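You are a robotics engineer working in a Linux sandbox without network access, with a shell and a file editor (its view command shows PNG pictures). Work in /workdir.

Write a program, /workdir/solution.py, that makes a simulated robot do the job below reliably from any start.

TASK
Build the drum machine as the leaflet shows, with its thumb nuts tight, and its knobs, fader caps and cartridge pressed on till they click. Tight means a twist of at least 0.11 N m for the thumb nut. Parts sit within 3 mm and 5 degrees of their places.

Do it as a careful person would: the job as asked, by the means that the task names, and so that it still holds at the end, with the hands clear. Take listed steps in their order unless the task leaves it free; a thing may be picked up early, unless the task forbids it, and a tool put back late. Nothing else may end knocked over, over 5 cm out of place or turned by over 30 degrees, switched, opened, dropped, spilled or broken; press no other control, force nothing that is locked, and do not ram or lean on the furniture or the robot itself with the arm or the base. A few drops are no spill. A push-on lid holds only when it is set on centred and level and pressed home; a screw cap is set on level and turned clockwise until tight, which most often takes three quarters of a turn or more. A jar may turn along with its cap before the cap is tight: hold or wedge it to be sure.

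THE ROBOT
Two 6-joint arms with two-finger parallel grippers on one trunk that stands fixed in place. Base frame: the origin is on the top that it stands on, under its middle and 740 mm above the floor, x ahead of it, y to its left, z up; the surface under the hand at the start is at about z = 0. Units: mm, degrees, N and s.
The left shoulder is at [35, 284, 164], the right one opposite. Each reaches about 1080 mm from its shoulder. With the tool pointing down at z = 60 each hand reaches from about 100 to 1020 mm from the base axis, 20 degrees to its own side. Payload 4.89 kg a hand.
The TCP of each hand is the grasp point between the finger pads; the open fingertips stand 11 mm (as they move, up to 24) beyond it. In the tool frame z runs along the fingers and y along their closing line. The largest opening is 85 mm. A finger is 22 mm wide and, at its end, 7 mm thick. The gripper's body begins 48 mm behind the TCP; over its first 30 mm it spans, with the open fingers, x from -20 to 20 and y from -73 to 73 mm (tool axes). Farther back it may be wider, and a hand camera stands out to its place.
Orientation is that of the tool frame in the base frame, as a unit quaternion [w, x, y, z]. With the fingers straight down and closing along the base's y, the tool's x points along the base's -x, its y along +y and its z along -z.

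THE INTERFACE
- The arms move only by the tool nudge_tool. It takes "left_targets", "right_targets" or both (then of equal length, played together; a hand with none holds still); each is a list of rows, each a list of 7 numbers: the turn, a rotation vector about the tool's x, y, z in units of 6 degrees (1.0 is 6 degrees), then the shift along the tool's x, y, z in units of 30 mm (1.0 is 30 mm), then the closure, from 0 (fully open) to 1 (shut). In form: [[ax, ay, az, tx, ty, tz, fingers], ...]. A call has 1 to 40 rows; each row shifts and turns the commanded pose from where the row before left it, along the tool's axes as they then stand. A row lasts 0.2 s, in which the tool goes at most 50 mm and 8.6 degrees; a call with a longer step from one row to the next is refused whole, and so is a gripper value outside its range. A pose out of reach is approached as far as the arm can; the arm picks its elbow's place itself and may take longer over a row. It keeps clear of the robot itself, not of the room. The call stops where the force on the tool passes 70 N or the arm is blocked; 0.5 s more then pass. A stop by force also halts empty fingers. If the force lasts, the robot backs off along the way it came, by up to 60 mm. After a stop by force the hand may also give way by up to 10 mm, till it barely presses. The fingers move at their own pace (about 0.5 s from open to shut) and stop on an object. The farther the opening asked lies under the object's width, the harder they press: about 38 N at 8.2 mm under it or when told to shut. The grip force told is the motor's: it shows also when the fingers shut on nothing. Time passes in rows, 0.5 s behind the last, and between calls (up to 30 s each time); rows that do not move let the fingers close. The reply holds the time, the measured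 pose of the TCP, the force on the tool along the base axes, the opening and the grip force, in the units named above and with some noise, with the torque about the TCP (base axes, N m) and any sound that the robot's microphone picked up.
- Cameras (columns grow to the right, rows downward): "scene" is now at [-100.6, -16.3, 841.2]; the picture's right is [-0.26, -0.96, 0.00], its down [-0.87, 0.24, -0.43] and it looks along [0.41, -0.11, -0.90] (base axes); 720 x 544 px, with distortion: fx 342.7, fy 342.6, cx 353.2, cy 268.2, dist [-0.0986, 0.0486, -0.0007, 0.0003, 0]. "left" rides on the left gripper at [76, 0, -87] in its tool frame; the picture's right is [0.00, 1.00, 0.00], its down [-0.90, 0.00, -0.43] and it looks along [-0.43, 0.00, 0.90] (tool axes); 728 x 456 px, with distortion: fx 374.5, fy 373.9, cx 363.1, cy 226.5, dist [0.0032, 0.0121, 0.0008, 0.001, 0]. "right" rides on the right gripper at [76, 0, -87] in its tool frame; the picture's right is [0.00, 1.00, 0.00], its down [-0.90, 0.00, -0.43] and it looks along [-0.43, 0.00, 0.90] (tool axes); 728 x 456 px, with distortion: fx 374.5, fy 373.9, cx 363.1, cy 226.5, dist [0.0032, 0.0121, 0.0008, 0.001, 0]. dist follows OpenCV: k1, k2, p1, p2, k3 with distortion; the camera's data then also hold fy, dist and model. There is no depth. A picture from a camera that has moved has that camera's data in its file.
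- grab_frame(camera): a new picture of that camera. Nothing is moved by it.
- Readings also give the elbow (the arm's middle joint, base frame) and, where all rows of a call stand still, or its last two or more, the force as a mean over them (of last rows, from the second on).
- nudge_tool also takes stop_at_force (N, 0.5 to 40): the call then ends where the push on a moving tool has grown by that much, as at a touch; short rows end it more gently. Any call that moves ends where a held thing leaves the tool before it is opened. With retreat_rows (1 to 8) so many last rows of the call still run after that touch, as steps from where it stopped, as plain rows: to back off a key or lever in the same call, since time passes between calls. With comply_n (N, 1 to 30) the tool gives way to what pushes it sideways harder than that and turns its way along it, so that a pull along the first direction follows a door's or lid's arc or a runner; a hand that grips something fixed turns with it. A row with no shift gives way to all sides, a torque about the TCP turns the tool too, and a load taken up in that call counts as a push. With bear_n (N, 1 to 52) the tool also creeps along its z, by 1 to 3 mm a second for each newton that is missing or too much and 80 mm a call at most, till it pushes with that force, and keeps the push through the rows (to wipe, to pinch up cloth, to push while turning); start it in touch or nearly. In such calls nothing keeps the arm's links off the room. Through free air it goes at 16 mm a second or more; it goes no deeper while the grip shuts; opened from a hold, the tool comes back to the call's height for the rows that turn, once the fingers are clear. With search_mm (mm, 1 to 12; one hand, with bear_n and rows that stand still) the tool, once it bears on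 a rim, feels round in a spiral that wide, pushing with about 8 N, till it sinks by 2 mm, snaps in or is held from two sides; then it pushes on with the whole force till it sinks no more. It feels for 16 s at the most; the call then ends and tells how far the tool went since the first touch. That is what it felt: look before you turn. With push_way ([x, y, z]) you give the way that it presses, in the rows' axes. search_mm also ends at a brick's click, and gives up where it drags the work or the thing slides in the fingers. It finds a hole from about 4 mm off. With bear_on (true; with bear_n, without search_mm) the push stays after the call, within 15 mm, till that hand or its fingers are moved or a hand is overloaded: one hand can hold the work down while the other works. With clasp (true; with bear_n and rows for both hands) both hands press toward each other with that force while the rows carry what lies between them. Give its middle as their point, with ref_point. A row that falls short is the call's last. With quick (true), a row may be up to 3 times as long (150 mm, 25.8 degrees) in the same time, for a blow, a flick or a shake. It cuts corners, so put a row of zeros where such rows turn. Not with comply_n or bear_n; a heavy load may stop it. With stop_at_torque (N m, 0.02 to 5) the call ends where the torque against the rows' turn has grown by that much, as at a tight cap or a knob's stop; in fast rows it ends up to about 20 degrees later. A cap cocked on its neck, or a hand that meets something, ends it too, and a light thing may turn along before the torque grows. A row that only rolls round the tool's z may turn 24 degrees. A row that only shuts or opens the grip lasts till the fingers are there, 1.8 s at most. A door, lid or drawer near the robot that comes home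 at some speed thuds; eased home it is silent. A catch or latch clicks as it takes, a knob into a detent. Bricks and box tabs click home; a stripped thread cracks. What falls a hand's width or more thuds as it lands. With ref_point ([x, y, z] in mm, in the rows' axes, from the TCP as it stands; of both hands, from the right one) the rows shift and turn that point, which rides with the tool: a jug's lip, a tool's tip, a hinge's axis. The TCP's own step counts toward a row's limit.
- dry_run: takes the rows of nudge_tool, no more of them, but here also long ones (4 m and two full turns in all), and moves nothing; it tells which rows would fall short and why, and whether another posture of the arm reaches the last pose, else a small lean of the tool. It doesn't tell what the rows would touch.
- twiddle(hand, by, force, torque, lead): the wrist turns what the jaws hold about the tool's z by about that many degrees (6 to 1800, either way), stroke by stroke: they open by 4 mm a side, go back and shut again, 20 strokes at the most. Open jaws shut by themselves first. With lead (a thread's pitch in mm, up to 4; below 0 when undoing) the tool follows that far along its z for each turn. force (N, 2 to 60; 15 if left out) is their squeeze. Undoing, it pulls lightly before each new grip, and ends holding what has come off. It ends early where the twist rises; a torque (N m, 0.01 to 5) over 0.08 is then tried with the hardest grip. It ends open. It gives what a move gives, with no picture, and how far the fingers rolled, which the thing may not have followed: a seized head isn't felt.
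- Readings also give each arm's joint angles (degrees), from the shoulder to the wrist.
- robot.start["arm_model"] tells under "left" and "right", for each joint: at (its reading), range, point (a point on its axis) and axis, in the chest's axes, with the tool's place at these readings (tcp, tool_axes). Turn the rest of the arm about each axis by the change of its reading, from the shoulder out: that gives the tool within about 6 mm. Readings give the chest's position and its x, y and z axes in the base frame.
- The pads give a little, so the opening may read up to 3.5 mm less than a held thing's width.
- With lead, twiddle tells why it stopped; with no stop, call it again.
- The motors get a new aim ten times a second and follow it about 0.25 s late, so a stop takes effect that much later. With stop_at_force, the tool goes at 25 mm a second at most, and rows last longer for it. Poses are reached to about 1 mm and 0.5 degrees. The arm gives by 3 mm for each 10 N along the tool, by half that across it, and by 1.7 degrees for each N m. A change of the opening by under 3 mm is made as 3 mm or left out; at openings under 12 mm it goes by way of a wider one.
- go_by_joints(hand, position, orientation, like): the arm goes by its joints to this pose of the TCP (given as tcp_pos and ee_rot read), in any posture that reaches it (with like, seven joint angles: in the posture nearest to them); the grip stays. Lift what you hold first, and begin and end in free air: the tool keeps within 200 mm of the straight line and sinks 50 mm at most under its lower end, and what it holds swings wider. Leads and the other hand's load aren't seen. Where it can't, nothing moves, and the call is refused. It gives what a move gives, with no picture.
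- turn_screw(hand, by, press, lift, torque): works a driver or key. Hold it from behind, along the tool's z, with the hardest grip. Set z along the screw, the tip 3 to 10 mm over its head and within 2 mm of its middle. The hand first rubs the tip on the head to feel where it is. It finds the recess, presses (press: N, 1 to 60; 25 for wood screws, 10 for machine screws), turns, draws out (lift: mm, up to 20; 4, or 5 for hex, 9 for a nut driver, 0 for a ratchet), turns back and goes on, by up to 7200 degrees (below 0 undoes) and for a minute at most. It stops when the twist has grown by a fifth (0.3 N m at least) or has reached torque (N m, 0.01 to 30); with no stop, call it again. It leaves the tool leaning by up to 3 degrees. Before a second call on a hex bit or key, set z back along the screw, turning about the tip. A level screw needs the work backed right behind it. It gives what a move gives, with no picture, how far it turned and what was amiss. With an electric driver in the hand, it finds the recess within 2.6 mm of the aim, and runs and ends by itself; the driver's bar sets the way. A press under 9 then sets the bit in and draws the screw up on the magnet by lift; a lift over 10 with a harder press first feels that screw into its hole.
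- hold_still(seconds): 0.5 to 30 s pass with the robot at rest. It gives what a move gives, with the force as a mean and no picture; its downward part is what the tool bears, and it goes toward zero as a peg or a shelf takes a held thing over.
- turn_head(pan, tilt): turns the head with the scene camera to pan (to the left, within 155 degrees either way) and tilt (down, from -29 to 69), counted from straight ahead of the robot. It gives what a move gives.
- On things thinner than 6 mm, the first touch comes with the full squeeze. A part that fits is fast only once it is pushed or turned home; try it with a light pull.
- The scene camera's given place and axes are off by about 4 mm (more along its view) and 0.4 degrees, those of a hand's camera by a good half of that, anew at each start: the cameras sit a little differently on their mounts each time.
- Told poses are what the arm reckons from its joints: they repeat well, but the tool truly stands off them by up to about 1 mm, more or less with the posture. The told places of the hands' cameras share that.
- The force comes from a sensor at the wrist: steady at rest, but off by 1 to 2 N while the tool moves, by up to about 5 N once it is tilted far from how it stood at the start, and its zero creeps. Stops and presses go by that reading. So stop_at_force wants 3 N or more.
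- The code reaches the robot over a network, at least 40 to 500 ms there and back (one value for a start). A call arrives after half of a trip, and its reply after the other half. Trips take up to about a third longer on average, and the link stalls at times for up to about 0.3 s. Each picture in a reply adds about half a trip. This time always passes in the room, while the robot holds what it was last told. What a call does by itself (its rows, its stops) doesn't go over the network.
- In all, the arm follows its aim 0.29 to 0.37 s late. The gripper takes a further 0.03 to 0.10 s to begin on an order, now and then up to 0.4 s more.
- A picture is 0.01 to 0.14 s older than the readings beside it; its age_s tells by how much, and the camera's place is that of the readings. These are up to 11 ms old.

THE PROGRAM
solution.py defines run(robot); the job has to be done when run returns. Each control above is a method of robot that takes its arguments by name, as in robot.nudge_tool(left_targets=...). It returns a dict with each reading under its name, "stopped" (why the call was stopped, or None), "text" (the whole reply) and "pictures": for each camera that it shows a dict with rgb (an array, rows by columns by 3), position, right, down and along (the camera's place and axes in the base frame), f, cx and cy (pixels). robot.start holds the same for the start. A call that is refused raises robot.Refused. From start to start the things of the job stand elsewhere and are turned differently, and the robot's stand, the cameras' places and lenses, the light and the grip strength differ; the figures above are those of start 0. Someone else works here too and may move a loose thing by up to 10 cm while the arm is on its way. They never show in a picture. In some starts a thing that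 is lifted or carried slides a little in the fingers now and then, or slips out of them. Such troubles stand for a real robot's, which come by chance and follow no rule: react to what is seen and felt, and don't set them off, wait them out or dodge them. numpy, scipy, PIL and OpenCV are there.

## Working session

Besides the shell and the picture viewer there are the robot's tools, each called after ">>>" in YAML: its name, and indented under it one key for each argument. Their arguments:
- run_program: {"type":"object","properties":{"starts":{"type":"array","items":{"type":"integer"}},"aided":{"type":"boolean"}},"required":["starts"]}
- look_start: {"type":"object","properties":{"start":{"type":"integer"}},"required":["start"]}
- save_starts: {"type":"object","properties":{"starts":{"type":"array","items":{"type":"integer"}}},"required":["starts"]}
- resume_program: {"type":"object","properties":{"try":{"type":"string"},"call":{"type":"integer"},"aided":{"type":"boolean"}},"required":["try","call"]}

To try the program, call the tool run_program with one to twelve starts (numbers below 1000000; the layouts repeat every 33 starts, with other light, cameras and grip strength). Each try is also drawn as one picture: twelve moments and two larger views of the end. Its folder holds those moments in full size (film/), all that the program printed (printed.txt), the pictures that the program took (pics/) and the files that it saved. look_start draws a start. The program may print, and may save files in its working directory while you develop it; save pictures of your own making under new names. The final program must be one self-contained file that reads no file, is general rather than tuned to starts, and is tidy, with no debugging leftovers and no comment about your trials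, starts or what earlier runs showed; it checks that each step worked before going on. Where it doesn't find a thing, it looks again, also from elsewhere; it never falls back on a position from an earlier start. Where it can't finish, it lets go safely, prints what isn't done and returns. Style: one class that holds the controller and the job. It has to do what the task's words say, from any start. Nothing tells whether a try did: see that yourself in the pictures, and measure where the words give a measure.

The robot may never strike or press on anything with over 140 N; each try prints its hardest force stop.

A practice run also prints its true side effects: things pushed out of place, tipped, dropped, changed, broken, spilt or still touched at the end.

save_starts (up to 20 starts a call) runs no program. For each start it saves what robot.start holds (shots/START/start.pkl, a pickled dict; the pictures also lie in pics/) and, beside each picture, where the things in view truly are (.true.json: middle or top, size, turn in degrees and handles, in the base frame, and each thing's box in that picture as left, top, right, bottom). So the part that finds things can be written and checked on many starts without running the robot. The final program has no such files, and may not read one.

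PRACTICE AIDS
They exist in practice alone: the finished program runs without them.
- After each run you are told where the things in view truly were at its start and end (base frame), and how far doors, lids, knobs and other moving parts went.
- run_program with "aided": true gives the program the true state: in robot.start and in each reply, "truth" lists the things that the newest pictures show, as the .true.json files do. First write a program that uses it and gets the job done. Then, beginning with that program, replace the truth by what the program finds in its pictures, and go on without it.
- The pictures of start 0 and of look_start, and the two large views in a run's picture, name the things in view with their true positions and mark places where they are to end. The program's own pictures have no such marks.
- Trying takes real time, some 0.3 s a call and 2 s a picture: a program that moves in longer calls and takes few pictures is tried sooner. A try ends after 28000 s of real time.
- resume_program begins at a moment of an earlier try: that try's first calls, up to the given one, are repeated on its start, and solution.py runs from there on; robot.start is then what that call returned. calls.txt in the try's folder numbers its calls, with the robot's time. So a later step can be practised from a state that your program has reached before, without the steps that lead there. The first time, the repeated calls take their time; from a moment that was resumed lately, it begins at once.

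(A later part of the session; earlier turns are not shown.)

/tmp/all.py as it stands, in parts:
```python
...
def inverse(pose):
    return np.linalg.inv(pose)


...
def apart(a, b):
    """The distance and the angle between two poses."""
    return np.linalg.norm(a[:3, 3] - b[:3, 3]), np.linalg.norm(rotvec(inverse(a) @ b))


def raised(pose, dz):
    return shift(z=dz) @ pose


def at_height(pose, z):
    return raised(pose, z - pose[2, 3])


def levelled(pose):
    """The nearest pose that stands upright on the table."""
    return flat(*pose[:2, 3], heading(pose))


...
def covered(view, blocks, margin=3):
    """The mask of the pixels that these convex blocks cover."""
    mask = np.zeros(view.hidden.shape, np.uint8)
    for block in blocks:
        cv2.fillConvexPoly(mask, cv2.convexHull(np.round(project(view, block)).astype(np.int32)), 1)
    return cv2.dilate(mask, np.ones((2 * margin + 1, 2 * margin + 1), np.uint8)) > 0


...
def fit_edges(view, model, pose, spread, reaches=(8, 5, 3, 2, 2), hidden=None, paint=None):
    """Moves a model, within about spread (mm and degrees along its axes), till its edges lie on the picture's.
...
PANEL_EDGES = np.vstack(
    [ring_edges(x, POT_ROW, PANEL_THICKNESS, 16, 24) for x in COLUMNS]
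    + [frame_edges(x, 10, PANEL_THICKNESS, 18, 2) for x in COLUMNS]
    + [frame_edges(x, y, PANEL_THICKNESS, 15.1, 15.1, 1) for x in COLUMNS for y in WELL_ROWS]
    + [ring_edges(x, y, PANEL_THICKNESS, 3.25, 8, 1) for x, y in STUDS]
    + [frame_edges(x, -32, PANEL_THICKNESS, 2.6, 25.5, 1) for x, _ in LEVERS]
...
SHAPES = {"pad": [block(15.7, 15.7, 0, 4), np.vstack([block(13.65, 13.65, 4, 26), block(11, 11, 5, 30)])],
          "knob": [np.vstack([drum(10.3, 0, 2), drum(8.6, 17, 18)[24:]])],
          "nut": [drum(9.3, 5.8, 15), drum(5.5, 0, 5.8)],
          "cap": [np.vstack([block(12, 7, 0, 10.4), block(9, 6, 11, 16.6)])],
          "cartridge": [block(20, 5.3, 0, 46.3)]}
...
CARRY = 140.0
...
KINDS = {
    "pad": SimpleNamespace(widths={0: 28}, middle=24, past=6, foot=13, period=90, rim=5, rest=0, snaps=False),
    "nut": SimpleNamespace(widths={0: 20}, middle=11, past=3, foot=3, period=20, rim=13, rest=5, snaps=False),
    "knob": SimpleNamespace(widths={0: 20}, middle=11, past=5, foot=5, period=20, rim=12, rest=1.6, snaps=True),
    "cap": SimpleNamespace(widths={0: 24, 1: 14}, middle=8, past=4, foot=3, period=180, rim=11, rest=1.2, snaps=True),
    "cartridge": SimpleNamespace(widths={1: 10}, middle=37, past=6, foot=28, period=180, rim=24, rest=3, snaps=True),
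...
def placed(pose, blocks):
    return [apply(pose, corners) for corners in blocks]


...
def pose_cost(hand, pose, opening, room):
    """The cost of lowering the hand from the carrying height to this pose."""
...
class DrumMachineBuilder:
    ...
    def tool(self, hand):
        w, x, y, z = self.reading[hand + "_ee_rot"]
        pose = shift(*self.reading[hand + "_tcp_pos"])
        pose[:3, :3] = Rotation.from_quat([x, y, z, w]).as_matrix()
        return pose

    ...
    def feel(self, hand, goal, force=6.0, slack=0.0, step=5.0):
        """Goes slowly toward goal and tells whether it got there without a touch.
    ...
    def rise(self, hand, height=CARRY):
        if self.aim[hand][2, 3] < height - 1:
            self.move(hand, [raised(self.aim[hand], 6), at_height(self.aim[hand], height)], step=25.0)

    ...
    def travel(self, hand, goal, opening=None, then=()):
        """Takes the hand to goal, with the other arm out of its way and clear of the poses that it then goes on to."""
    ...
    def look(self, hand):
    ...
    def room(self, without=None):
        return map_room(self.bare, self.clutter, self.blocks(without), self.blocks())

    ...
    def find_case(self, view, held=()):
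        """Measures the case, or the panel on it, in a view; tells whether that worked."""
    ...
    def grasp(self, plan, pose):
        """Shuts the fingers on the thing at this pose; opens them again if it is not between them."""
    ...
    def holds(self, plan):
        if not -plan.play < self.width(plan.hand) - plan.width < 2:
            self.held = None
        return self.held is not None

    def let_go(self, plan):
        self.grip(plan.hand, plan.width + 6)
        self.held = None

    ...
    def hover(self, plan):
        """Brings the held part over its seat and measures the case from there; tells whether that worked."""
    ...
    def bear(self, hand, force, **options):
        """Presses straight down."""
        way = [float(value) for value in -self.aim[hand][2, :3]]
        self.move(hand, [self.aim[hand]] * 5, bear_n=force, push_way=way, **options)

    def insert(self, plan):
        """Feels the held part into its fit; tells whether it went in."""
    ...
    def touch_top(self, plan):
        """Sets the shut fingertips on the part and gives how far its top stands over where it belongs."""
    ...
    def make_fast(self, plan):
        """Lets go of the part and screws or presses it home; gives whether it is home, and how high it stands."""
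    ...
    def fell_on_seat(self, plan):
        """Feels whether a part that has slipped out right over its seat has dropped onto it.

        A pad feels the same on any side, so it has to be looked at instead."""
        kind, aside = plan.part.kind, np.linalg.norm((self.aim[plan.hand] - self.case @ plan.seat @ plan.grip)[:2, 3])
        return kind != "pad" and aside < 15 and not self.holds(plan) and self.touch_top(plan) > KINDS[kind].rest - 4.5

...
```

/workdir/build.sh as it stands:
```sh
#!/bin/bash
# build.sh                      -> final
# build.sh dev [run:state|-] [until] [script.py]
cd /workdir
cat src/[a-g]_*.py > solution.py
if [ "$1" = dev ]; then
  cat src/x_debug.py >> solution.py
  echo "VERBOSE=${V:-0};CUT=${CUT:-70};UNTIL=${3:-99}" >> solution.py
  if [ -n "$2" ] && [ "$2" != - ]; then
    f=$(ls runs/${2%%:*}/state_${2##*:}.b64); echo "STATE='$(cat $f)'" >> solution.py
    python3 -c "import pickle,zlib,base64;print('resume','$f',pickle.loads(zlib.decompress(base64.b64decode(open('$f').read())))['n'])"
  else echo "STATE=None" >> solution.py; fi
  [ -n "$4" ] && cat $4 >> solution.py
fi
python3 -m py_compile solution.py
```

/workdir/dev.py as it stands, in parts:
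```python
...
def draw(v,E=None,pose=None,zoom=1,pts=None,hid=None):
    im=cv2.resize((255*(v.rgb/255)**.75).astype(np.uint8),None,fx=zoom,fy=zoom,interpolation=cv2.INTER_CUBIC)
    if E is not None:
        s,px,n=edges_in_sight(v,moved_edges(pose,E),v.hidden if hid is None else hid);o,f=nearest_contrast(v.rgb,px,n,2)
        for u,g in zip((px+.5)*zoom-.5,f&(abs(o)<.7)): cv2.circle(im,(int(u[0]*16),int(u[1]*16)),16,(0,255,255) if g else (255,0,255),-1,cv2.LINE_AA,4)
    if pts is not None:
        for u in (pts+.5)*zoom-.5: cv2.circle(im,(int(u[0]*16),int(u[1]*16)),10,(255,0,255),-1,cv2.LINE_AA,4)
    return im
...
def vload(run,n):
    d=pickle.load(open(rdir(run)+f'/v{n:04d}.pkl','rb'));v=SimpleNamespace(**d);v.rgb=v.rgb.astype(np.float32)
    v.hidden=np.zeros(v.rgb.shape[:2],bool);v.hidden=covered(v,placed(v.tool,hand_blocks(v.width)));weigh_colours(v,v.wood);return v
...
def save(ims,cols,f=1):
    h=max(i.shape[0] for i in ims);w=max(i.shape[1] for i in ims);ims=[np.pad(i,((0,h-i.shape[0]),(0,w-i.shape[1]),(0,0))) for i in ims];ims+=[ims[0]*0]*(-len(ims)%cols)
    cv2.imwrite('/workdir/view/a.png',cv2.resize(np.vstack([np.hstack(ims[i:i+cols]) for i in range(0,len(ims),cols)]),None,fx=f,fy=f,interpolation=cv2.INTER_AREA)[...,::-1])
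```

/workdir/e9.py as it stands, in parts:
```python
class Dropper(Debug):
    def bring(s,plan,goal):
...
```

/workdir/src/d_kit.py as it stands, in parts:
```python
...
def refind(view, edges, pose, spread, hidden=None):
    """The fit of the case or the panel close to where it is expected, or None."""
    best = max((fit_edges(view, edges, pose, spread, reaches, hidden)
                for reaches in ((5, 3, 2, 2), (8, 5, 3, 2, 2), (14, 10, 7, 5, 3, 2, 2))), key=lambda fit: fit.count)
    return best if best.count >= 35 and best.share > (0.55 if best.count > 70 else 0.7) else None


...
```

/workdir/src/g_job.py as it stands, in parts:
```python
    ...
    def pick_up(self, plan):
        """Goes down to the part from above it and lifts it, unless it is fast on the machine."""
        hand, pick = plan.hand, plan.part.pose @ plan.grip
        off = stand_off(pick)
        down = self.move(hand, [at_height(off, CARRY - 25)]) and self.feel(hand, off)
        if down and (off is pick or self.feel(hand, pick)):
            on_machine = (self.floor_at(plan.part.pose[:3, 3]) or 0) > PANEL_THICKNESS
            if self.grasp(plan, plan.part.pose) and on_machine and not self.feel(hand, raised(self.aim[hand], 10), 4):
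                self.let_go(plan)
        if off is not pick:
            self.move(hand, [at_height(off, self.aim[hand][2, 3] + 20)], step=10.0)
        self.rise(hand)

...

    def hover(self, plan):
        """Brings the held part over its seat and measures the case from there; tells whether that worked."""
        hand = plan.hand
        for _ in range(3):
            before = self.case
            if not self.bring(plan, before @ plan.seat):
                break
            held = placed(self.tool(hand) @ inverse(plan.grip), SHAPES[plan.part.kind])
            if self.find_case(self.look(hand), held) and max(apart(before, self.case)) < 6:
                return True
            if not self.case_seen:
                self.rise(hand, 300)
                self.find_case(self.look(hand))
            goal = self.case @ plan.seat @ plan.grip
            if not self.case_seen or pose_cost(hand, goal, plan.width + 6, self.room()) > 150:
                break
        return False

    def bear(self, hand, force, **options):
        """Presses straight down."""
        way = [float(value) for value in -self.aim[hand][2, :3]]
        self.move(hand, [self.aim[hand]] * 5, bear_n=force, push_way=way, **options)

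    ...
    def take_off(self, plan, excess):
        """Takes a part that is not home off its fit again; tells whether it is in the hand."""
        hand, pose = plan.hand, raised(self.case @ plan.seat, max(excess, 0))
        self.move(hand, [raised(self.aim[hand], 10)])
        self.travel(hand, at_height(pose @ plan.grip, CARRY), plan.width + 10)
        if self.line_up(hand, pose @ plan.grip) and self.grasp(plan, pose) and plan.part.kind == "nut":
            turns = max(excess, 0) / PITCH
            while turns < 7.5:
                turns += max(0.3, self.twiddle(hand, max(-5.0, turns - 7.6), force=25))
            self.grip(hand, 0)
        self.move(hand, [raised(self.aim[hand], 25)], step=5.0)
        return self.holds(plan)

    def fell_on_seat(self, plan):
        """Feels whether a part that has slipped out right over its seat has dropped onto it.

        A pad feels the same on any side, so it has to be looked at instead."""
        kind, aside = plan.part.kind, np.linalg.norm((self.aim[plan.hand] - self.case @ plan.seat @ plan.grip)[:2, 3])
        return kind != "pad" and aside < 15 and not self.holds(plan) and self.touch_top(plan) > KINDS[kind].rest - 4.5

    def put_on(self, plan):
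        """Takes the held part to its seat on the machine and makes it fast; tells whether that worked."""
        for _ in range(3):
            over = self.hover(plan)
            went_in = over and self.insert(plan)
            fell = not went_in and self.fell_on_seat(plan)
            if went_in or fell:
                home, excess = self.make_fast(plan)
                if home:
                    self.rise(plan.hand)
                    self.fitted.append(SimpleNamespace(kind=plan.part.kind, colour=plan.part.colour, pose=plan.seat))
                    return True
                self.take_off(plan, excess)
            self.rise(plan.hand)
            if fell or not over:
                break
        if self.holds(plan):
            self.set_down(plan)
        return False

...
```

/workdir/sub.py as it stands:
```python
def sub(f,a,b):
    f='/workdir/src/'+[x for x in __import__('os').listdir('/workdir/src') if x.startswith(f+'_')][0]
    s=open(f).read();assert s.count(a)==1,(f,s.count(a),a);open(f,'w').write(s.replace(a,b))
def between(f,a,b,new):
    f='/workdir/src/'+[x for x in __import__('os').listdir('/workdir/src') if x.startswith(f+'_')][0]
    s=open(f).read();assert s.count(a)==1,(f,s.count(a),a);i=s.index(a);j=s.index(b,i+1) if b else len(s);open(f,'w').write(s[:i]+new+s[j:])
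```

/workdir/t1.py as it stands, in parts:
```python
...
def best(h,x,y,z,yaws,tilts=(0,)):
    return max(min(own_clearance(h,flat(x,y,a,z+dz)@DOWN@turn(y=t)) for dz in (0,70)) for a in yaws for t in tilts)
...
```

View /workdir/view/a.png

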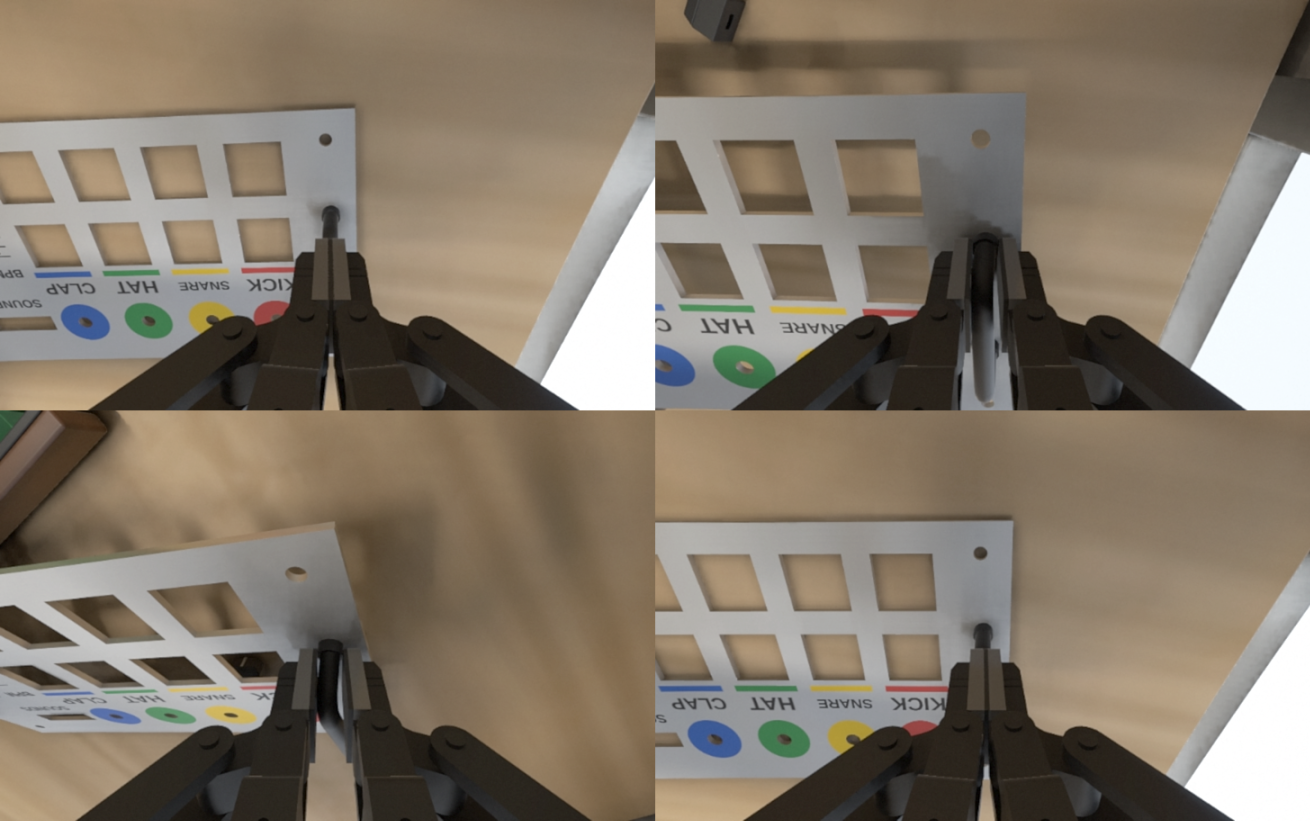

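```bash
cd /workdir && awk '/^== 1[01] /{p=1} /^== 12 /{p=0} p' runs/038_start102/log.txt | cut -c1-150 | sed 's/stopped in row//; s/(right hand)://; s/nudge //' | grep -E 'take|look|case|insert|fast|==' | head -40; cat > s1.py <<'EOF'
from dev import *
ims=[]
for n in (256,260,264,287):
    v=vload('038_start102',n);P=raised(levelled(v.case),34)
    ims.append(draw(v,PANEL_EDGES,P))
    hid=v.hidden|covered(v,placed(v.case,[c for p in v.fitted for c in placed(p.pose,SHAPES[p.kind])]))
    print(n,[(round(f.share,2),f.count) for f in [fit_edges(v,PANEL_EDGES,P,[3,3,1.5,.2,.2,1],r,hid) for r in ((5, 3, 2, 2), (8, 5, 3, 2, 2), (14, 10, 7, 5, 3, 2, 2))]])
save(ims,2,0.9)
EOF
python3 s1.py
```

```text
== 10 thumb nut #222 t=466 cpu=24
 take #222 yellow nut left [154.4 135.5   0.    0.    0.   -0.4] cost 3  tool [  0.   -0.  -30.4]
   .224 look l
   .230 look l
  insert #238 nut True [-0.1 -1.5  3.7]  case [313.8 -98.7  -0.1 -90. ]
  fast #247 nut True -0.5 
== 11 thumb nut #248 t=665 cpu=26
 take #248 yellow nut left [493.7 -51.9   0.    0.    0.   -0.1] cost 1  tool [ -0.   -0.  109.9]
   .250 look l
   .256 look l
  !case #256 False [313.8 -98.7  -0.1   0.    0.  -90. ] [313.8 -98.7  -0.1   0.    0.  -90. ]
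   .258 look l
   .260 look l
  !case #260 False [312.9 -98.5   0.7  -0.    0.1 -89.6] [312.9 -98.5   0.7  -0.    0.1 -89.6]
   .262 look l
   .264 look l
  !case #264 False [312.8 -98.3   0.5  -0.    0.1 -89.6] [312.8 -98.3   0.5  -0.    0.1 -89.6]
   .266 look l
   .273 look l
   .275 look l
   .277 look l
   .279 look l
 take #279 yellow nut left [218.1 174.1   0.    0.    0.    0.2] cost 0  tool [ -0.   -0.  110.2]
   .281 look l
   .287 look l
  !case #287 False [312.6 -97.2   0.9   0.1   0.  -89.5] [312.6 -97.2   0.9   0.1   0.  -89.5]
   .289 look l
   .291 look l
  insert #295 nut True [-0.8 -0.5  4.7]  case [312.8 -98.7  -0.2 -89.6]
  fast #307 nut True -0.4 
256 [(np.float64(0.65), np.int64(53)), (np.float64(0.65), np.int64(53)), (np.float64(0.65), np.int64(53))]
260 [(np.float64(0.64), np.int64(53)), (np.float64(0.63), np.int64(52)), (np.float64(0.63), np.int64(52))]
264 [(np.float64(0.67), np.int64(56)), (np.float64(0.67), np.int64(56)), (np.float64(0.67), np.int64(56))]
287 [(np.float64(0.67), np.int64(56)), (np.float64(0.66), np.int64(55)), (np.float64(0.66), np.int64(55))]
```

View /workdir/view/a.png

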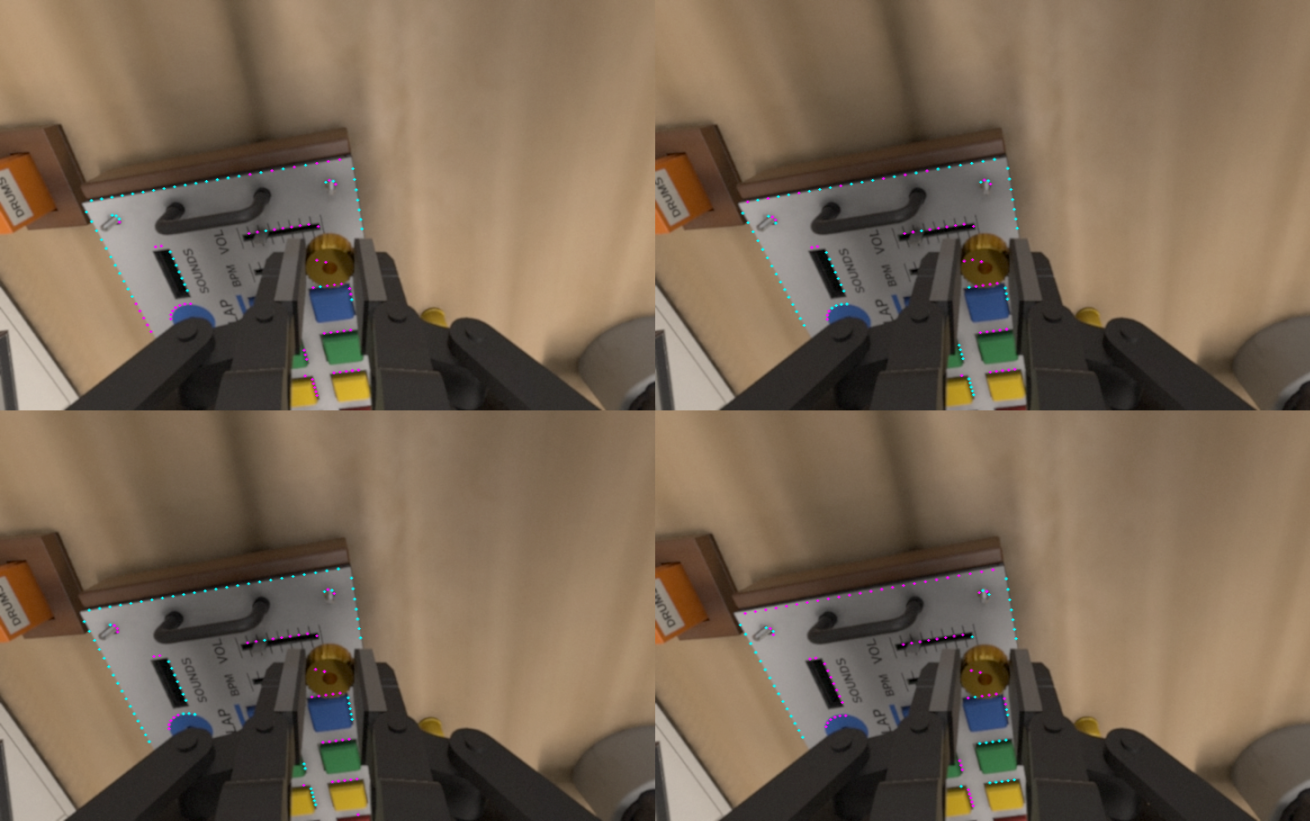

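```bash
cd /workdir && cat e9.py; cat > s1.py <<'EOF'
from sub import *
sub('d','''return best if best.count >= 35 and best.share > (0.55 if best.count > 70 else 0.7) else None''','''return best if best.count >= 35 and best.share > np.interp(best.count, (35, 70), (0.7, 0.55)) else None''')
between('g','''    def hover(self, plan):''','''    def bear(''','''    def hover(self, plan):
        """Brings the held part over its seat and measures the case from there or higher up; tells if that worked."""
        hand = plan.hand

        def measure(height):
            self.rise(hand, height)
            held = placed(self.tool(hand) @ inverse(plan.grip), SHAPES[plan.part.kind])
            return self.find_case(self.look(hand), held)

        for _ in range(3):
            before = self.case
            if not (self.bring(plan, before @ plan.seat) and (measure(0) or measure(300))):
                break
            if max(apart(before, self.case)) < 6:
                return True
            if pose_cost(hand, self.case @ plan.seat @ plan.grip, plan.width + 6, self.room()) > 150:
                break
        return False

''')
between('g','''    def fell_on_seat(self, plan):''','''                    self.rise(plan.hand)
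                    self.fitted''','''    def fell_on_seat(self, plan):
        """Feels whether a part that has slipped out right over its seat has dropped onto it."""
        aside = np.linalg.norm((self.aim[plan.hand] - self.case @ plan.seat @ plan.grip)[:2, 3])
        return aside < 15 and not self.holds(plan) and self.touch_top(plan) > KINDS[plan.part.kind].rest - 4.5

    def put_on(self, plan):
        """Takes the held part to its seat on the machine and makes it fast; tells whether that worked.

        A pad that has dropped into its well feels the same on any side, so it is taken out again to be looked at."""
        for _ in range(3):
            over = self.hover(plan)
            went_in = over and self.insert(plan)
            fell = not went_in and self.fell_on_seat(plan)
            if went_in or fell:
                home, excess = self.make_fast(plan)
                if home and (went_in or plan.part.kind != "pad"):
''')
sub('g','''self.travel(hand, at_height(pose @ plan.grip, CARRY), plan.width + 10)''','''self.travel(hand, at_height(pose @ plan.grip, CARRY), plan.width + 9)''')
sub('g','''            if self.grasp(plan, plan.part.pose) and on_machine and not self.feel(hand, raised(self.aim[hand], 10), 4):
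                self.let_go(plan)''','''            if self.grasp(plan, plan.part.pose) and on_machine:
                lifted = raised(self.aim[hand], 10)
                if not (self.feel(hand, lifted, 4) or self.feel(hand, lifted, 4)):
                    self.let_go(plan)''')
EOF
python3 s1.py; awk 'length>120{print FILENAME":"FNR": "length": "$0}' src/[a-g]*.py
```

```text
class Dropper(Debug):
    def bring(s,plan,goal):
        h=plan.hand
        if s.armed and not s.rec and s.holds(plan):
            s.armed=False;rng=s.rng;end=at_height(goal@plan.grip,CARRY);u=rng.choice([0,rng.uniform(.2,.9),1],p=[.0,.2,.8])
            way=route(h,s.aim[h],end);T=s.aim[h] if u==0 else end if u==1 else way[int(u*len(way))]
            if s.travel(h,T):
                room=s.room()
                for _ in range(20):
                    D=at_height(T,rng.uniform(100,140))@turn(*rng.uniform(-1,1,2)*rng.choice([1,25,35]),0)
                    if pose_cost(h,raised(D,-10),40,room)<10: s.move(h,[D]);break
                s.grip(h,plan.width+10);s.grip(h,0);s.move(h,[T]);log('  !DROP #%d'%s.robot.n,plan.part.colour,plan.part.kind,float(u),tsix(s.aim[h]))
                s.checkpoint('d%02d'%s.step)
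        return super().bring(plan,goal)
def script(s):
    s.__class__=Dropper;s.rng=np.random.default_rng(int(abs(s.reading['left_joint angles'][0])*100)%1000+SEED)
    for name,f in s.steps():
        s.armed=s.rng.random()<(0 if 'pad' in name else PD if name!='cartridge' else 1)
        try: f()
        except RuntimeError as e:
            log('  !STOPPED',e)
            if s.held is not None or name=='panel': break
    s.clear_away()
PD=.3;SEED=0
```

```bash
cd /workdir && sed -e "s/s.armed=s.rng.random()<.*/s.armed='pad' in name and (s.rng.random()<.5 or 'green' in name)/" -e "s/rng.uniform(100,140))@turn(\*rng.uniform(-1,1,2)\*rng.choice(\[1,25,35\]),0)/rng.uniform(85,140))@turn(*rng.uniform(-1,1,2)*rng.choice([1,1,6,20]),0)/" -e "s/p=\[.0,.2,.8\]/p=[.0,.0,1.]/" e9.py > e10.py && diff e9.py e10.py | grep '^>' | cut -c1-160; ./build.sh dev - 9 e10.py
```

```text
>             s.armed=False;rng=s.rng;end=at_height(goal@plan.grip,CARRY);u=rng.choice([0,rng.uniform(.2,.9),1],p=[.0,.0,1.])
>                     D=at_height(T,rng.uniform(85,140))@turn(*rng.uniform(-1,1,2)*rng.choice([1,1,6,20]),0)
>         s.armed='pad' in name and (s.rng.random()<.5 or 'green' in name)
```

>>> run_program:
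  starts: [109,103,5,20]
  aided: true

```text
start 109: the program ran to its end; ended at 1587 s after 647 calls; force stops 0; side effects: none; picture: runs/039_start109/film.png
truly, at the start (base frame, mm): drum machine case middle [263.0, -150.0, 25.0], turned -90.0 degrees; red pad middle [457.0, 193.0, 15.0], turned 42.0 degrees; red pad middle [101.0, 161.0, 15.0], turned -55.0 degrees; yellow pad middle [70.0, -203.0, 15.0], turned 117.0 degrees; yellow pad middle [144.0, 65.0, 15.0], turned -84.0 degrees; green pad middle [281.0, 96.0, 15.0], turned -103.0 degrees; green pad middle [136.0, 301.0, 15.0], turned 136.0 degrees; blue pad middle [537.0, 146.0, 15.0], turned 1.0 degrees; blue pad middle [441.0, -29.0, 15.0], turned 178.0 degrees; top panel middle [277.0, -515.0, 18.0], turned 77.0 degrees; thumb nut middle [216.0, 112.0, 8.0], turned -9.0 degrees; thumb nut middle [381.0, -23.0, 8.0], turned -48.0 degrees; thumb nut middle [346.0, 96.0, 8.0], turned -75.0 degrees; thumb nut middle [100.0, -24.0, 8.0], turned -43.0 degrees; red knob middle [385.0, -76.0, 9.0], turned -74.0 degrees; yellow knob middle [424.0, -115.0, 9.0], turned -15.0 degrees
truly, at the end (base frame, mm): drum machine case middle [263.0, -154.0, 25.0], turned -89.0 degrees; red pad middle [251.0, -61.0, 29.0], turned 0.0 degrees; red pad middle [207.0, -62.0, 29.0], turned -89.0 degrees; yellow pad middle [251.0, -105.0, 29.0], turned -179.0 degrees; yellow pad middle [208.0, -106.0, 29.0], turned -89.0 degrees; green pad middle [251.0, -150.0, 29.0], turned -179.0 degrees; green pad middle [207.0, -150.0, 29.0], turned -179.0 degrees; blue pad middle [208.0, -194.0, 29.0], turned -89.0 degrees; blue pad middle [252.0, -194.0, 29.0], turned -179.0 degrees; top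 panel middle [277.0, -515.0, 18.0], turned 77.0 degrees; thumb nut middle [216.0, 112.0, 8.0], turned -9.0 degrees; thumb nut middle [381.0, -23.0, 8.0], turned -48.0 degrees; thumb nut middle [346.0, 96.0, 8.0], turned -75.0 degrees; thumb nut middle [100.0, -24.0, 8.0], turned -43.0 degrees; red knob middle [385.0, -76.0, 9.0], turned -74.0 degrees; green knob middle [288.0, 228.0, 9.0], turned -63.0 degrees

start 103: the program ran to its end; ended at 986 s after 416 calls; force stops 0; side effects: none; picture: runs/039_start103/film.png
truly, at the start (base frame, mm): drum machine case middle [313.0, -250.0, 25.0], turned -90.0 degrees; red pad middle [76.0, -67.0, 15.0], turned 139.0 degrees; red pad middle [336.0, 153.0, 15.0], turned 153.0 degrees; yellow pad middle [355.0, 72.0, 15.0], turned -19.0 degrees; yellow pad middle [560.0, 81.0, 15.0], turned 27.0 degrees; green pad middle [135.0, 53.0, 15.0], turned 156.0 degrees; green pad middle [61.0, -178.0, 15.0], turned 78.0 degrees; blue pad middle [231.0, 27.0, 15.0], turned -128.0 degrees; blue pad middle [346.0, -30.0, 15.0], turned 75.0 degrees; top panel middle [297.0, -555.0, 18.0], turned 164.0 degrees; thumb nut middle [169.0, -237.0, 8.0], turned -98.0 degrees; thumb nut middle [105.0, 110.0, 8.0], turned -110.0 degrees; thumb nut middle [193.0, -184.0, 8.0], turned 123.0 degrees; thumb nut middle [492.0, -262.0, 8.0], turned 40.0 degrees; red knob middle [458.0, -44.0, 9.0], turned -9.0 degrees; yellow knob middle [505.0, 16.0, 9.0], turned 13.0 degrees
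truly, at the end (base frame, mm): drum machine case middle [312.0, -250.0, 25.0], turned -90.0 degrees; red pad middle [257.0, -158.0, 29.0], turned 90.0 degrees; red pad middle [301.0, -158.0, 29.0], turned 90.0 degrees; yellow pad middle [257.0, -203.0, 29.0], turned -90.0 degrees; yellow pad middle [302.0, -202.0, 29.0], turned 0.0 degrees; green pad middle [257.0, -246.0, 29.0], turned 90.0 degrees; green pad middle [302.0, -246.0, 29.0], turned 1.0 degrees; blue pad middle [257.0, -290.0, 29.0], turned -180.0 degrees; blue pad middle [302.0, -290.0, 29.0], turned 90.0 degrees; top panel middle [297.0, -555.0, 18.0], turned 164.0 degrees; thumb nut middle [169.0, -237.0, 8.0], turned -98.0 degrees; thumb nut middle [105.0, 110.0, 8.0], turned -110.0 degrees; thumb nut middle [193.0, -184.0, 8.0], turned 123.0 degrees; thumb nut middle [492.0, -262.0, 8.0], turned 40.0 degrees; red knob middle [458.0, -44.0, 9.0], turned -9.0 degrees; yellow knob middle [505.0, 16.0, 9.0], turned 13.0 degrees

start 5: the program ran to its end; ended at 781 s after 323 calls; force stops 0; side effects: none; picture: runs/039_start5/film.png
truly, at the start (base frame, mm): drum machine case middle [321.0, -299.0, 25.0], turned -91.0 degrees; red pad middle [187.0, -257.0, 15.0], turned -41.0 degrees; red pad middle [389.0, -101.0, 15.0], turned 175.0 degrees; yellow pad middle [496.0, 69.0, 15.0], turned 101.0 degrees; yellow pad middle [502.0, 141.0, 15.0], turned -69.0 degrees; green pad middle [99.0, 27.0, 15.0], turned 0.0 degrees; green pad middle [359.0, 26.0, 15.0], turned -109.0 degrees; blue pad middle [151.0, -197.0, 15.0], turned 80.0 degrees; blue pad middle [227.0, -81.0, 15.0], turned 134.0 degrees; top panel middle [318.0, -654.0, 18.0], turned -7.0 degrees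; thumb nut middle [108.0, -108.0, 8.0], turned 38.0 degrees; thumb nut middle [575.0, -65.0, 8.0], turned 175.0 degrees; thumb nut middle [513.0, -2.0, 8.0], turned 70.0 degrees; thumb nut middle [278.0, 118.0, 8.0], turned -30.0 degrees; red knob middle [305.0, -54.0, 9.0], turned 172.0 degrees; yellow knob middle [462.0, -152.0, 9.0], turned -38.0 degrees
truly, at the end (base frame, mm): drum machine case middle [321.0, -299.0, 25.0], turned -91.0 degrees; red pad middle [267.0, -206.0, 29.0], turned -1.0 degrees; red pad middle [310.0, -207.0, 29.0], turned 180.0 degrees; yellow pad middle [266.0, -250.0, 29.0], turned 90.0 degrees; yellow pad middle [311.0, -251.0, 29.0], turned -91.0 degrees; green pad middle [266.0, -295.0, 29.0], turned -1.0 degrees; green pad middle [310.0, -295.0, 29.0], turned 179.0 degrees; blue pad middle [309.0, -339.0, 29.0], turned 0.0 degrees; blue pad middle [265.0, -338.0, 29.0], turned 89.0 degrees; top panel middle [318.0, -654.0, 18.0], turned -7.0 degrees; thumb nut middle [108.0, -108.0, 8.0], turned 38.0 degrees; thumb nut middle [575.0, -65.0, 8.0], turned 175.0 degrees; thumb nut middle [513.0, -2.0, 8.0], turned 70.0 degrees; thumb nut middle [278.0, 118.0, 8.0], turned -30.0 degrees; red knob middle [305.0, -54.0, 9.0], turned 172.0 degrees; yellow knob middle [462.0, -152.0, 9.0], turned -38.0 degrees

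start 20: the program ran to its end; ended at 1031 s after 491 calls; force stops 0; side effects: none; picture: runs/039_start20/film.png
truly, at the start (base frame, mm): drum machine case middle [313.0, -200.0, 25.0], turned -90.0 degrees; red pad middle [349.0, 168.0, 15.0], turned -136.0 degrees; red pad middle [187.0, -91.0, 15.0], turned -11.0 degrees; yellow pad middle [235.0, 9.0, 15.0], turned -10.0 degrees; yellow pad middle [45.0, 204.0, 15.0], turned -84.0 degrees; green pad middle [605.0, 107.0, 15.0], turned 162.0 degrees; green pad middle [474.0, -219.0, 15.0], turned -138.0 degrees; blue pad middle [249.0, 124.0, 15.0], turned -52.0 degrees; blue pad middle [164.0, 64.0, 15.0], turned 39.0 degrees; top panel middle [262.0, -564.0, 18.0], turned 92.0 degrees; thumb nut middle [445.0, 92.0, 8.0], turned -57.0 degrees; thumb nut middle [520.0, 179.0, 8.0], turned 144.0 degrees; thumb nut middle [349.0, 38.0, 8.0], turned 24.0 degrees; thumb nut middle [189.0, 0.0, 8.0], turned -13.0 degrees; red knob middle [133.0, -37.0, 9.0], turned -25.0 degrees; yellow knob middle [140.0, -217.0, 9.0], turned -158.0 degrees
truly, at the end (base frame, mm): drum machine case middle [313.0, -200.0, 25.0], turned -90.0 degrees; red pad middle [258.0, -107.0, 29.0], turned 180.0 degrees; red pad middle [302.0, -108.0, 29.0], turned 0.0 degrees; yellow pad middle [302.0, -151.0, 29.0], turned 0.0 degrees; yellow pad middle [258.0, -152.0, 29.0], turned -90.0 degrees; green pad middle [258.0, -196.0, 29.0], turned 90.0 degrees; green pad middle [303.0, -196.0, 29.0], turned -180.0 degrees; blue pad middle [302.0, -240.0, 29.0], turned -89.0 degrees; blue pad middle [258.0, -240.0, 29.0], turned 0.0 degrees; top panel middle [262.0, -564.0, 18.0], turned 92.0 degrees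; thumb nut middle [445.0, 92.0, 8.0], turned -57.0 degrees; thumb nut middle [520.0, 179.0, 8.0], turned 144.0 degrees; thumb nut middle [349.0, 38.0, 8.0], turned 24.0 degrees; thumb nut middle [189.0, 0.0, 8.0], turned -13.0 degrees; red knob middle [133.0, -37.0, 9.0], turned -25.0 degrees; yellow knob middle [140.0, -217.0, 9.0], turned -158.0 degrees
```

```bash
cd /workdir; for d in runs/039_*; do echo "## $d"; grep -E '^ *!|END|  fast' $d/log.txt | grep -v -E '!case|!scout|!LOST|!fly|!#|take FAILED' | awk '/  fast/{ if(prev~/fell_on/) print; prev=$0; next} {print;prev=$0}' | sed -E 's/ +/ /g; s/array//' | cut -c1-130 | head -60; done
```

```text
## runs/039_start103
 !DROP #68 red pad 1.0 [ 258.1 -157.8 140. 0. 0.1 179.8]
 !fell_on_seat #71 True 67.8
 fast #76 pad True -0.8 
 !inspect #93-99 red pad [272.1 102.9 9. ] (([271.6, 103. , 12.8]), 'tilt 1 low 0.8') [([272.0, 103.0, 15.0], 0)]
 !recover #99 True t=242 cpu=9
 !DROP #148 yellow pad 1.0 [ 256.7 -202.1 140. -0.1 -0.1 -89.9]
 !fell_on_seat #152 True 72.5
 !fast #158 pad False 3.9 
 !inspect #175-182 yellow pad [322.6 59.4 9. ] (([321.5, 59. , 13. ]), 'tilt 1 low 1.2') [([322.0, 59.0, 15.0], 0)]
 !recover #182 True t=436 cpu=12
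 !DROP #212 green pad 1.0 [ 300.6 -245.7 140. 0. 0.1 89.9]
 !fell_on_seat #215 True 67.5
 fast #220 pad True -0.8 
 !inspect #237-244 green pad [323.2 55.9 9. ] (([321.6, 55.6, 13. ]), 'tilt 1 low 1.3') [([322.0, 56.0, 15.0], 0)]
 !recover #244 True t=584 cpu=15
 !DROP #278 green pad 1.0 [ 256.9 -245.9 140. -0.1 0.1 -90.1]
 !fell_on_seat #281 True 67.6
 fast #286 pad True -1.3 
 !inspect #303-310 green pad [321.8 55.7 9. ] (([320.3, 55.5, 12.9]), 'tilt 1 low 1.0') [([321.0, 56.0, 15.0], 0)]
 !recover #310 True t=746 cpu=17
 !DROP #361 blue pad 1.0 [ 257.4 -289.9 140. -0.2 0.1 -90.1]
 !fell_on_seat #364 True 67.5
 fast #369 pad True -1.5 
 !inspect #387-394 blue pad [324.9 0.2 9. ] (([323.6, -0.1, 13. ]), 'tilt 1 low 1.0') [([324.0, 0.0, 15.0], 0)]
 !recover #394 True t=940 cpu=21
END #416 t=985
## runs/039_start109
 !insert #51 pad False [-0. -0.9 12.6] case [ 262.9 -150. -0. -90.1]
 !fell_on_seat #54 True 68.1
 fast #59 pad True -0.2 
 !inspect #77-83 red pad [362.6 173.7 9. ] (([361.4, 174.3, 12.6]), 'tilt 2 low 0.5') [([362.0, 174.0, 15.0], 0)]
 !recover #83 True t=201 cpu=9
 !DROP #113 red pad 1.0 [207.5 -58.2 140. -0. 0. 0.2]
 !fell_on_seat #117 True 74.5
 !fast #123 pad False 5.8 
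 !inspect #139-145 red pad [363.1 176.7 9. ] (([361.4, 176.5, 12.4]), 'tilt 2 low 0.1') [([362.0, 177.0, 15.0], 0)]
 !recover #145 True t=334 cpu=12
 !DROP #176 yellow pad 1.0 [ 251.3 -102.1 140. -0. -0.1 -89.9]
 !fell_on_seat #180 True 72.1
 !fast #186 pad False 3.5 
 !inspect #195-203 yellow pad [243.3 -99.2 45. ] (([245.4, -98.4, 31.7]), 'tilt 3 low 19.3') [([245.0, -99.0, 34.0], 0)]
 !pick_up #209 left True w 26.7 28 cost 0 lean 3 -> 0 goal tilt 0
 !inspect #216-222 yellow pad [290.4 166.6 9. ] (([289.9, 166.7, 12.9]), 'tilt 1 low 1.2') [([290.0, 167.0, 15.0], 0)]
 !recover #222 True t=508 cpu=16
 !DROP #263 yellow pad 1.0 [ 208. -101.8 140. 0.3 -0.2 90. ]
 !fell_on_seat #267 True 73.8
 !fast #273 pad False 4.8 
 !inspect #290-296 yellow pad [360. 188.7 9. ] (([359.1, 188.7, 12.4]), 'tilt 1 low 0.5') [([359.0, 189.0, 15.0], 0)]
 !recover #296 True t=676 cpu=21
 !DROP #327 green pad 1.0 [ 252. -146.8 140. -0.1 0.1 -89.8]
 !fell_on_seat #330 True 67.4
 fast #335 pad True -1.5 
 !inspect #351-357 green pad [362. 173.3 9. ] (([360.5, 174. , 12.4]), 'tilt 1 low 0.4') [([361.0, 174.0, 15.0], 0)]
 !recover #357 True t=815 cpu=24
 !DROP #392 green pad 1.0 [ 211.5 -145.9 140. 0.1 -12.2 179.8]
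 !fell_on_seat #395 True 69.6
 fast #400 pad True -0.1 
 !inspect #408-416 green pad [ 207.9 -146. 45. ] None [([208.0, -146.0, 29.0], 0)]
 !inspect #416-422 green pad [ 202.4 -185.5 45. ] None []
 !inspect #425-433 green pad [292.4 -72.2 45. ] None []
 !inspect #433-439 green pad [ 324. -131.5 45. ] None []
 !inspect #439-445 green pad [ 322.7 -171.4 45. ] None []
 !inspect #455-461 green pad [280.7 -34.5 45. ] None []
 !inspect #471-477 green pad [299.7 -21.7 45. ] None []
 !recover #494 False t=1208 cpu=36
 !inspect #554-564 green pad [ 207.4 -145.6 45. ] (([ 208.2, -157.3, 37.1]), 'tilt 74 low 14.6') [([208.0, -146.0, 29.0], 0)]
 !pick_up #574 left True w 27.1 36 cost 49 lean 0 -> 0 goal tilt 74
 !inspect #583-589 green pad [287.3 148.8 9. ] (([286.8, 149.6, 12.7]), 'tilt 2 low 0.6') [([287.0, 149.0, 15.0], 0)]
 !recover #589 True t=1462 cpu=57
END #647 t=1587
## runs/039_start20
 !DROP #45 red pad 1.0 [ 301.6 -108.8 140. -0.1 0. -89.7]
 !fell_on_seat #48 True 72.7
 fast #53 pad True 0.9 
 !inspect #72-78 red pad [341.1 123.1 9. ] (([340.1, 122.9, 12.5]), 'tilt 2 low 0.4') [([340.0, 123.0, 15.0], 0)]
 !recover #78 True t=169 cpu=8
 !DROP #109 red pad 1.0 [ 258.3 -107.8 140. -0.1 0.2 0.1]
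 !fell_on_seat #113 True 73.0
 !fast #119 pad False 4.3 
 !inspect #130-138 red pad [ 249.4 -100.4 45. ] (([ 252.2, -100.9, 31.4]), 'tilt 4 low 18.8') [([253.0, -100.0, 34.0], 0)]
 !pick_up #144 left True w 26.8 28 cost 2 lean 4 -> 0 goal tilt 0
 !inspect #151-157 red pad [339.6 118.2 9. ] (([338.8, 118.4, 12.3]), 'tilt 1 low 0.5') [([339.0, 118.0, 15.0], 0)]
 !recover #157 True t=329 cpu=13
 !DROP #185 yellow pad 1.0 [ 302.8 -152.3 140. -0.4 0.1 -90.1]
 !fell_on_seat #189 True 72.6
 !fast #195 pad False 3.9 
 !inspect #206-215 yellow pad [ 284.6 -138.6 45. ] (([ 290.2, -140.1, 32.3]), 'tilt 5 low 19.1') [([290.0, -140.0, 34.0], 0)]
 !pick_up #221 left True w 27.2 28 cost 5 lean 4 -> 0 goal tilt 0
 !inspect #230-237 yellow pad [271.4 26.9 9. ] (([271.9, 26.8, 12.6]), 'tilt 1 low 0.8') [([272.0, 27.0, 15.0], 0)]
 !recover #237 True t=498 cpu=17
 !DROP #271 yellow pad 1.0 [ 258.4 -152.1 140. -0.1 -0.1 -180. ]
 !fell_on_seat #274 True 67.8
 fast #279 pad True -0.8 
 !inspect #292-300 yellow pad [271.7 26.2 9. ] (([272.2, 26.3, 12.5]), 'tilt 1 low 0.8') [([272.0, 26.0, 15.0], 0)]
 !recover #300 True t=644 cpu=20
 !DROP #333 green pad 1.0 [ 302.3 -195.7 140. 0.3 0.1 -89.7]
 !fell_on_seat #336 True 68.0
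 fast #341 pad True -0.8 
 !inspect #358-365 green pad [271.9 25.7 9. ] (([271.9, 25.7, 12.5]), 'tilt 1 low 0.7') [([272.0, 26.0, 15.0], 0)]
 !recover #365 True t=781 cpu=24
 !DROP #396 green pad 1.0 [ 258.2 -196.7 140. 0.2 0.1 -89.8]
 !fell_on_seat #399 True 68.0
 fast #404 pad True -0.9 
 !inspect #418-425 green pad [272.3 25.9 9. ] (([272.5, 25.8, 12.6]), 'tilt 1 low 0.7') [([273.0, 26.0, 15.0], 0)]
 !recover #425 True t=904 cpu=27
END #491 t=1031
## runs/039_start5
 !DROP #126 green pad 1.0 [ 310. -294.3 140. -0. 0.1 -90.3]
 !fell_on_seat #129 True 67.7
 fast #134 pad True -0.7 
 !inspect #151-158 green pad [374.1 -8.4 9. ] (([371.7, -7.5, 12. ]), 'tilt 1 low 0.3') [([372.0, -8.0, 15.0], 0)]
 !recover #158 True t=389 cpu=11
 !DROP #188 green pad 1.0 [ 265.1 -294.4 140. -0.1 -0.4 179.5]
 !fell_on_seat #191 True 67.9
 fast #196 pad True -0.9 
 !inspect #213-220 green pad [373.3 -9.3 9. ] (([371.1, -8.3, 12.1]), 'tilt 1 low 0.3') [([371.0, -8.0, 15.0], 0)]
 !recover #220 True t=540 cpu=13
 !DROP #252 blue pad 1.0 [ 309.3 -338.7 140. 0.3 -0.1 89.3]
 !fell_on_seat #256 True 72.9
 !fast #262 pad False 4.6 
 !inspect #279-286 blue pad [367.1 -9.3 9. ] (([365.1, -8. , 12.2]), 'tilt 1 low 0.5') [([365.0, -8.0, 15.0], 0)]
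 !recover #286 True t=699 cpu=16
END #323 t=781
```

```bash
cd /workdir && grep -E '^ *[.!]#?(39[3-9]|40[0-8]|18[6-9]|19[0-4]) ' runs/039_start109/log.txt | cut -c1-150; echo;  grep -E '^ *[.!]#?(119|12[0-9]) ' runs/039_start20/log.txt | cut -c1-150
```

```text
   .186 nudge l {'stop_at_force': 4.01} [251.2, -102.1, 72.3] F [0.4, 0.1, 1.8] w 0.0 stopped in row 2 (left hand):  changed  
   .187 nudge l  [251.1, -102.0, 82.3] F [-0.1, 0.8, -0.8] w 0.0  
   .188 nudge l  [251.3, -102.3, 140.1] F [0.2, 0.7, -0.5] w 37.0  
   .189 nudge l {'stop_at_force': 6.0} [250.9, -102.5, 69.5] F [-0.1, 0.1, 0.2] w 37.0 stopped in row 17 (left hand):  changed 
   .190 nudge l {'stop_at_force': 6.0} [251.3, -102.8, 69.1] F [-1.2, 0.8, 0.6] w 37.3 stopped in row 3 (left hand):  changed  
   .191 nudge l  [251.5, -102.8, 93.9] F [-0.8, 0.5, -0.5] w 37.0  
   .192 nudge l  [251.3, -102.8, 140.0] F [0.0, 0.5, 0.0] w 37.0  
   .193 nudge l  [158.3, 225.8, 607.7] F [-0.4, 0.1, 0.0] w 37.0  
   .194 nudge r  [249.8, -102.4, 330.2] F [-0.5, 1.0, -0.2] w 0.0  
   .393 nudge r  [212.8, -145.9, 143.5] F [0.4, 1.3, -0.2] w 0.0  
   .394 nudge r  [212.8, -145.9, 143.5] F [0.6, 1.1, -0.1] w 0.0  
   .395 nudge r {'stop_at_force': 4.49} [212.8, -146.0, 69.6] F [0.4, 1.7, 1.8] w 0.0 stopped in row 17 (right hand):  change 
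   .396 nudge r  [212.8, -146.0, 69.7] F [0.9, 2.3, 0.4] w 34.0  
   .397 nudge r  [212.8, -146.0, 69.7] F [0.6, 2.1, 0.5] w 34.0  
   .398 nudge r  [212.6, -146.0, 90.6] F [1.2, 1.8, -0.2] w 34.0  
   .399 nudge r  [212.6, -146.0, 90.6] F [1.2, 1.9, -0.2] w 0.0  
   .400 nudge r {'stop_at_force': 4.48} [213.0, -146.0, 70.1] F [0.7, 1.1, 1.0] w 0.0 stopped in row 7 (right hand):  changed 
   .401 nudge r  [212.8, -145.9, 79.9] F [1.3, 0.9, -0.3] w 0.0  
   .402 nudge r  [211.3, -145.9, 140.1] F [0.2, 0.9, -0.4] w 37.0  
   .403 nudge r {'stop_at_force': 6.49} [211.4, -145.9, 60.7] F [1.2, 0.2, 1.7] w 37.0 stopped in row 18 (right hand):  change 
   .404 nudge r {'stop_at_force': 6.49} [211.5, -145.9, 60.5] F [0.7, -0.2, 1.5] w 37.0 stopped in row 2 (right hand):  changed 
   .405 nudge r  [211.3, -146.0, 85.7] F [1.3, 1.6, -1.1] w 37.0  
   .406 nudge r  [210.9, -145.9, 140.4] F [0.8, 1.4, 0.0] w 37.0  
   .407 nudge r  [250.6, -145.7, 330.4] F [0.0, 0.3, -0.4] w 0.0  
   .408 look r

   .119 nudge l {'stop_at_force': 4.01} [258.3, -108.0, 73.0] F [0.5, -0.6, 2.4] w 0.0 stopped in row 3 (left hand):  changed  
   .120 nudge l  [258.1, -107.9, 82.2] F [-0.2, -0.2, 0.0] w 0.0  
   .121 nudge l  [258.2, -107.7, 139.3] F [0.1, -0.3, 0.2] w 36.8  
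   .122 nudge l {'stop_at_force': 6.01} [257.7, -107.6, 71.7] F [-0.2, -0.3, 0.9] w 36.8 stopped in row 16 (left hand):  changed 
   .123 nudge l {'stop_at_force': 6.01} [257.8, -107.7, 71.7] F [-0.6, -0.1, 1.8] w 37.2 stopped in row 3 (left hand):  changed  
   .124 nudge l  [257.7, -107.8, 96.5] F [-0.3, -0.1, 0.0] w 36.8  
   .125 nudge l  [257.6, -107.5, 139.8] F [1.0, 0.4, -0.1] w 36.8  
   .126 nudge l  [157.3, 228.7, 604.5] F [0.4, -1.0, 0.1] w 36.8  
   .127 nudge l  [157.2, 228.5, 604.3] F [0.3, -1.0, 0.1] w 36.8  
   .128 nudge l  [159.8, 226.3, 607.4] F [-0.6, 0.0, -0.2] w 36.8  
   .129 nudge r  [248.4, -106.6, 329.7] F [-0.5, 0.1, -0.4] w 0.0  
```

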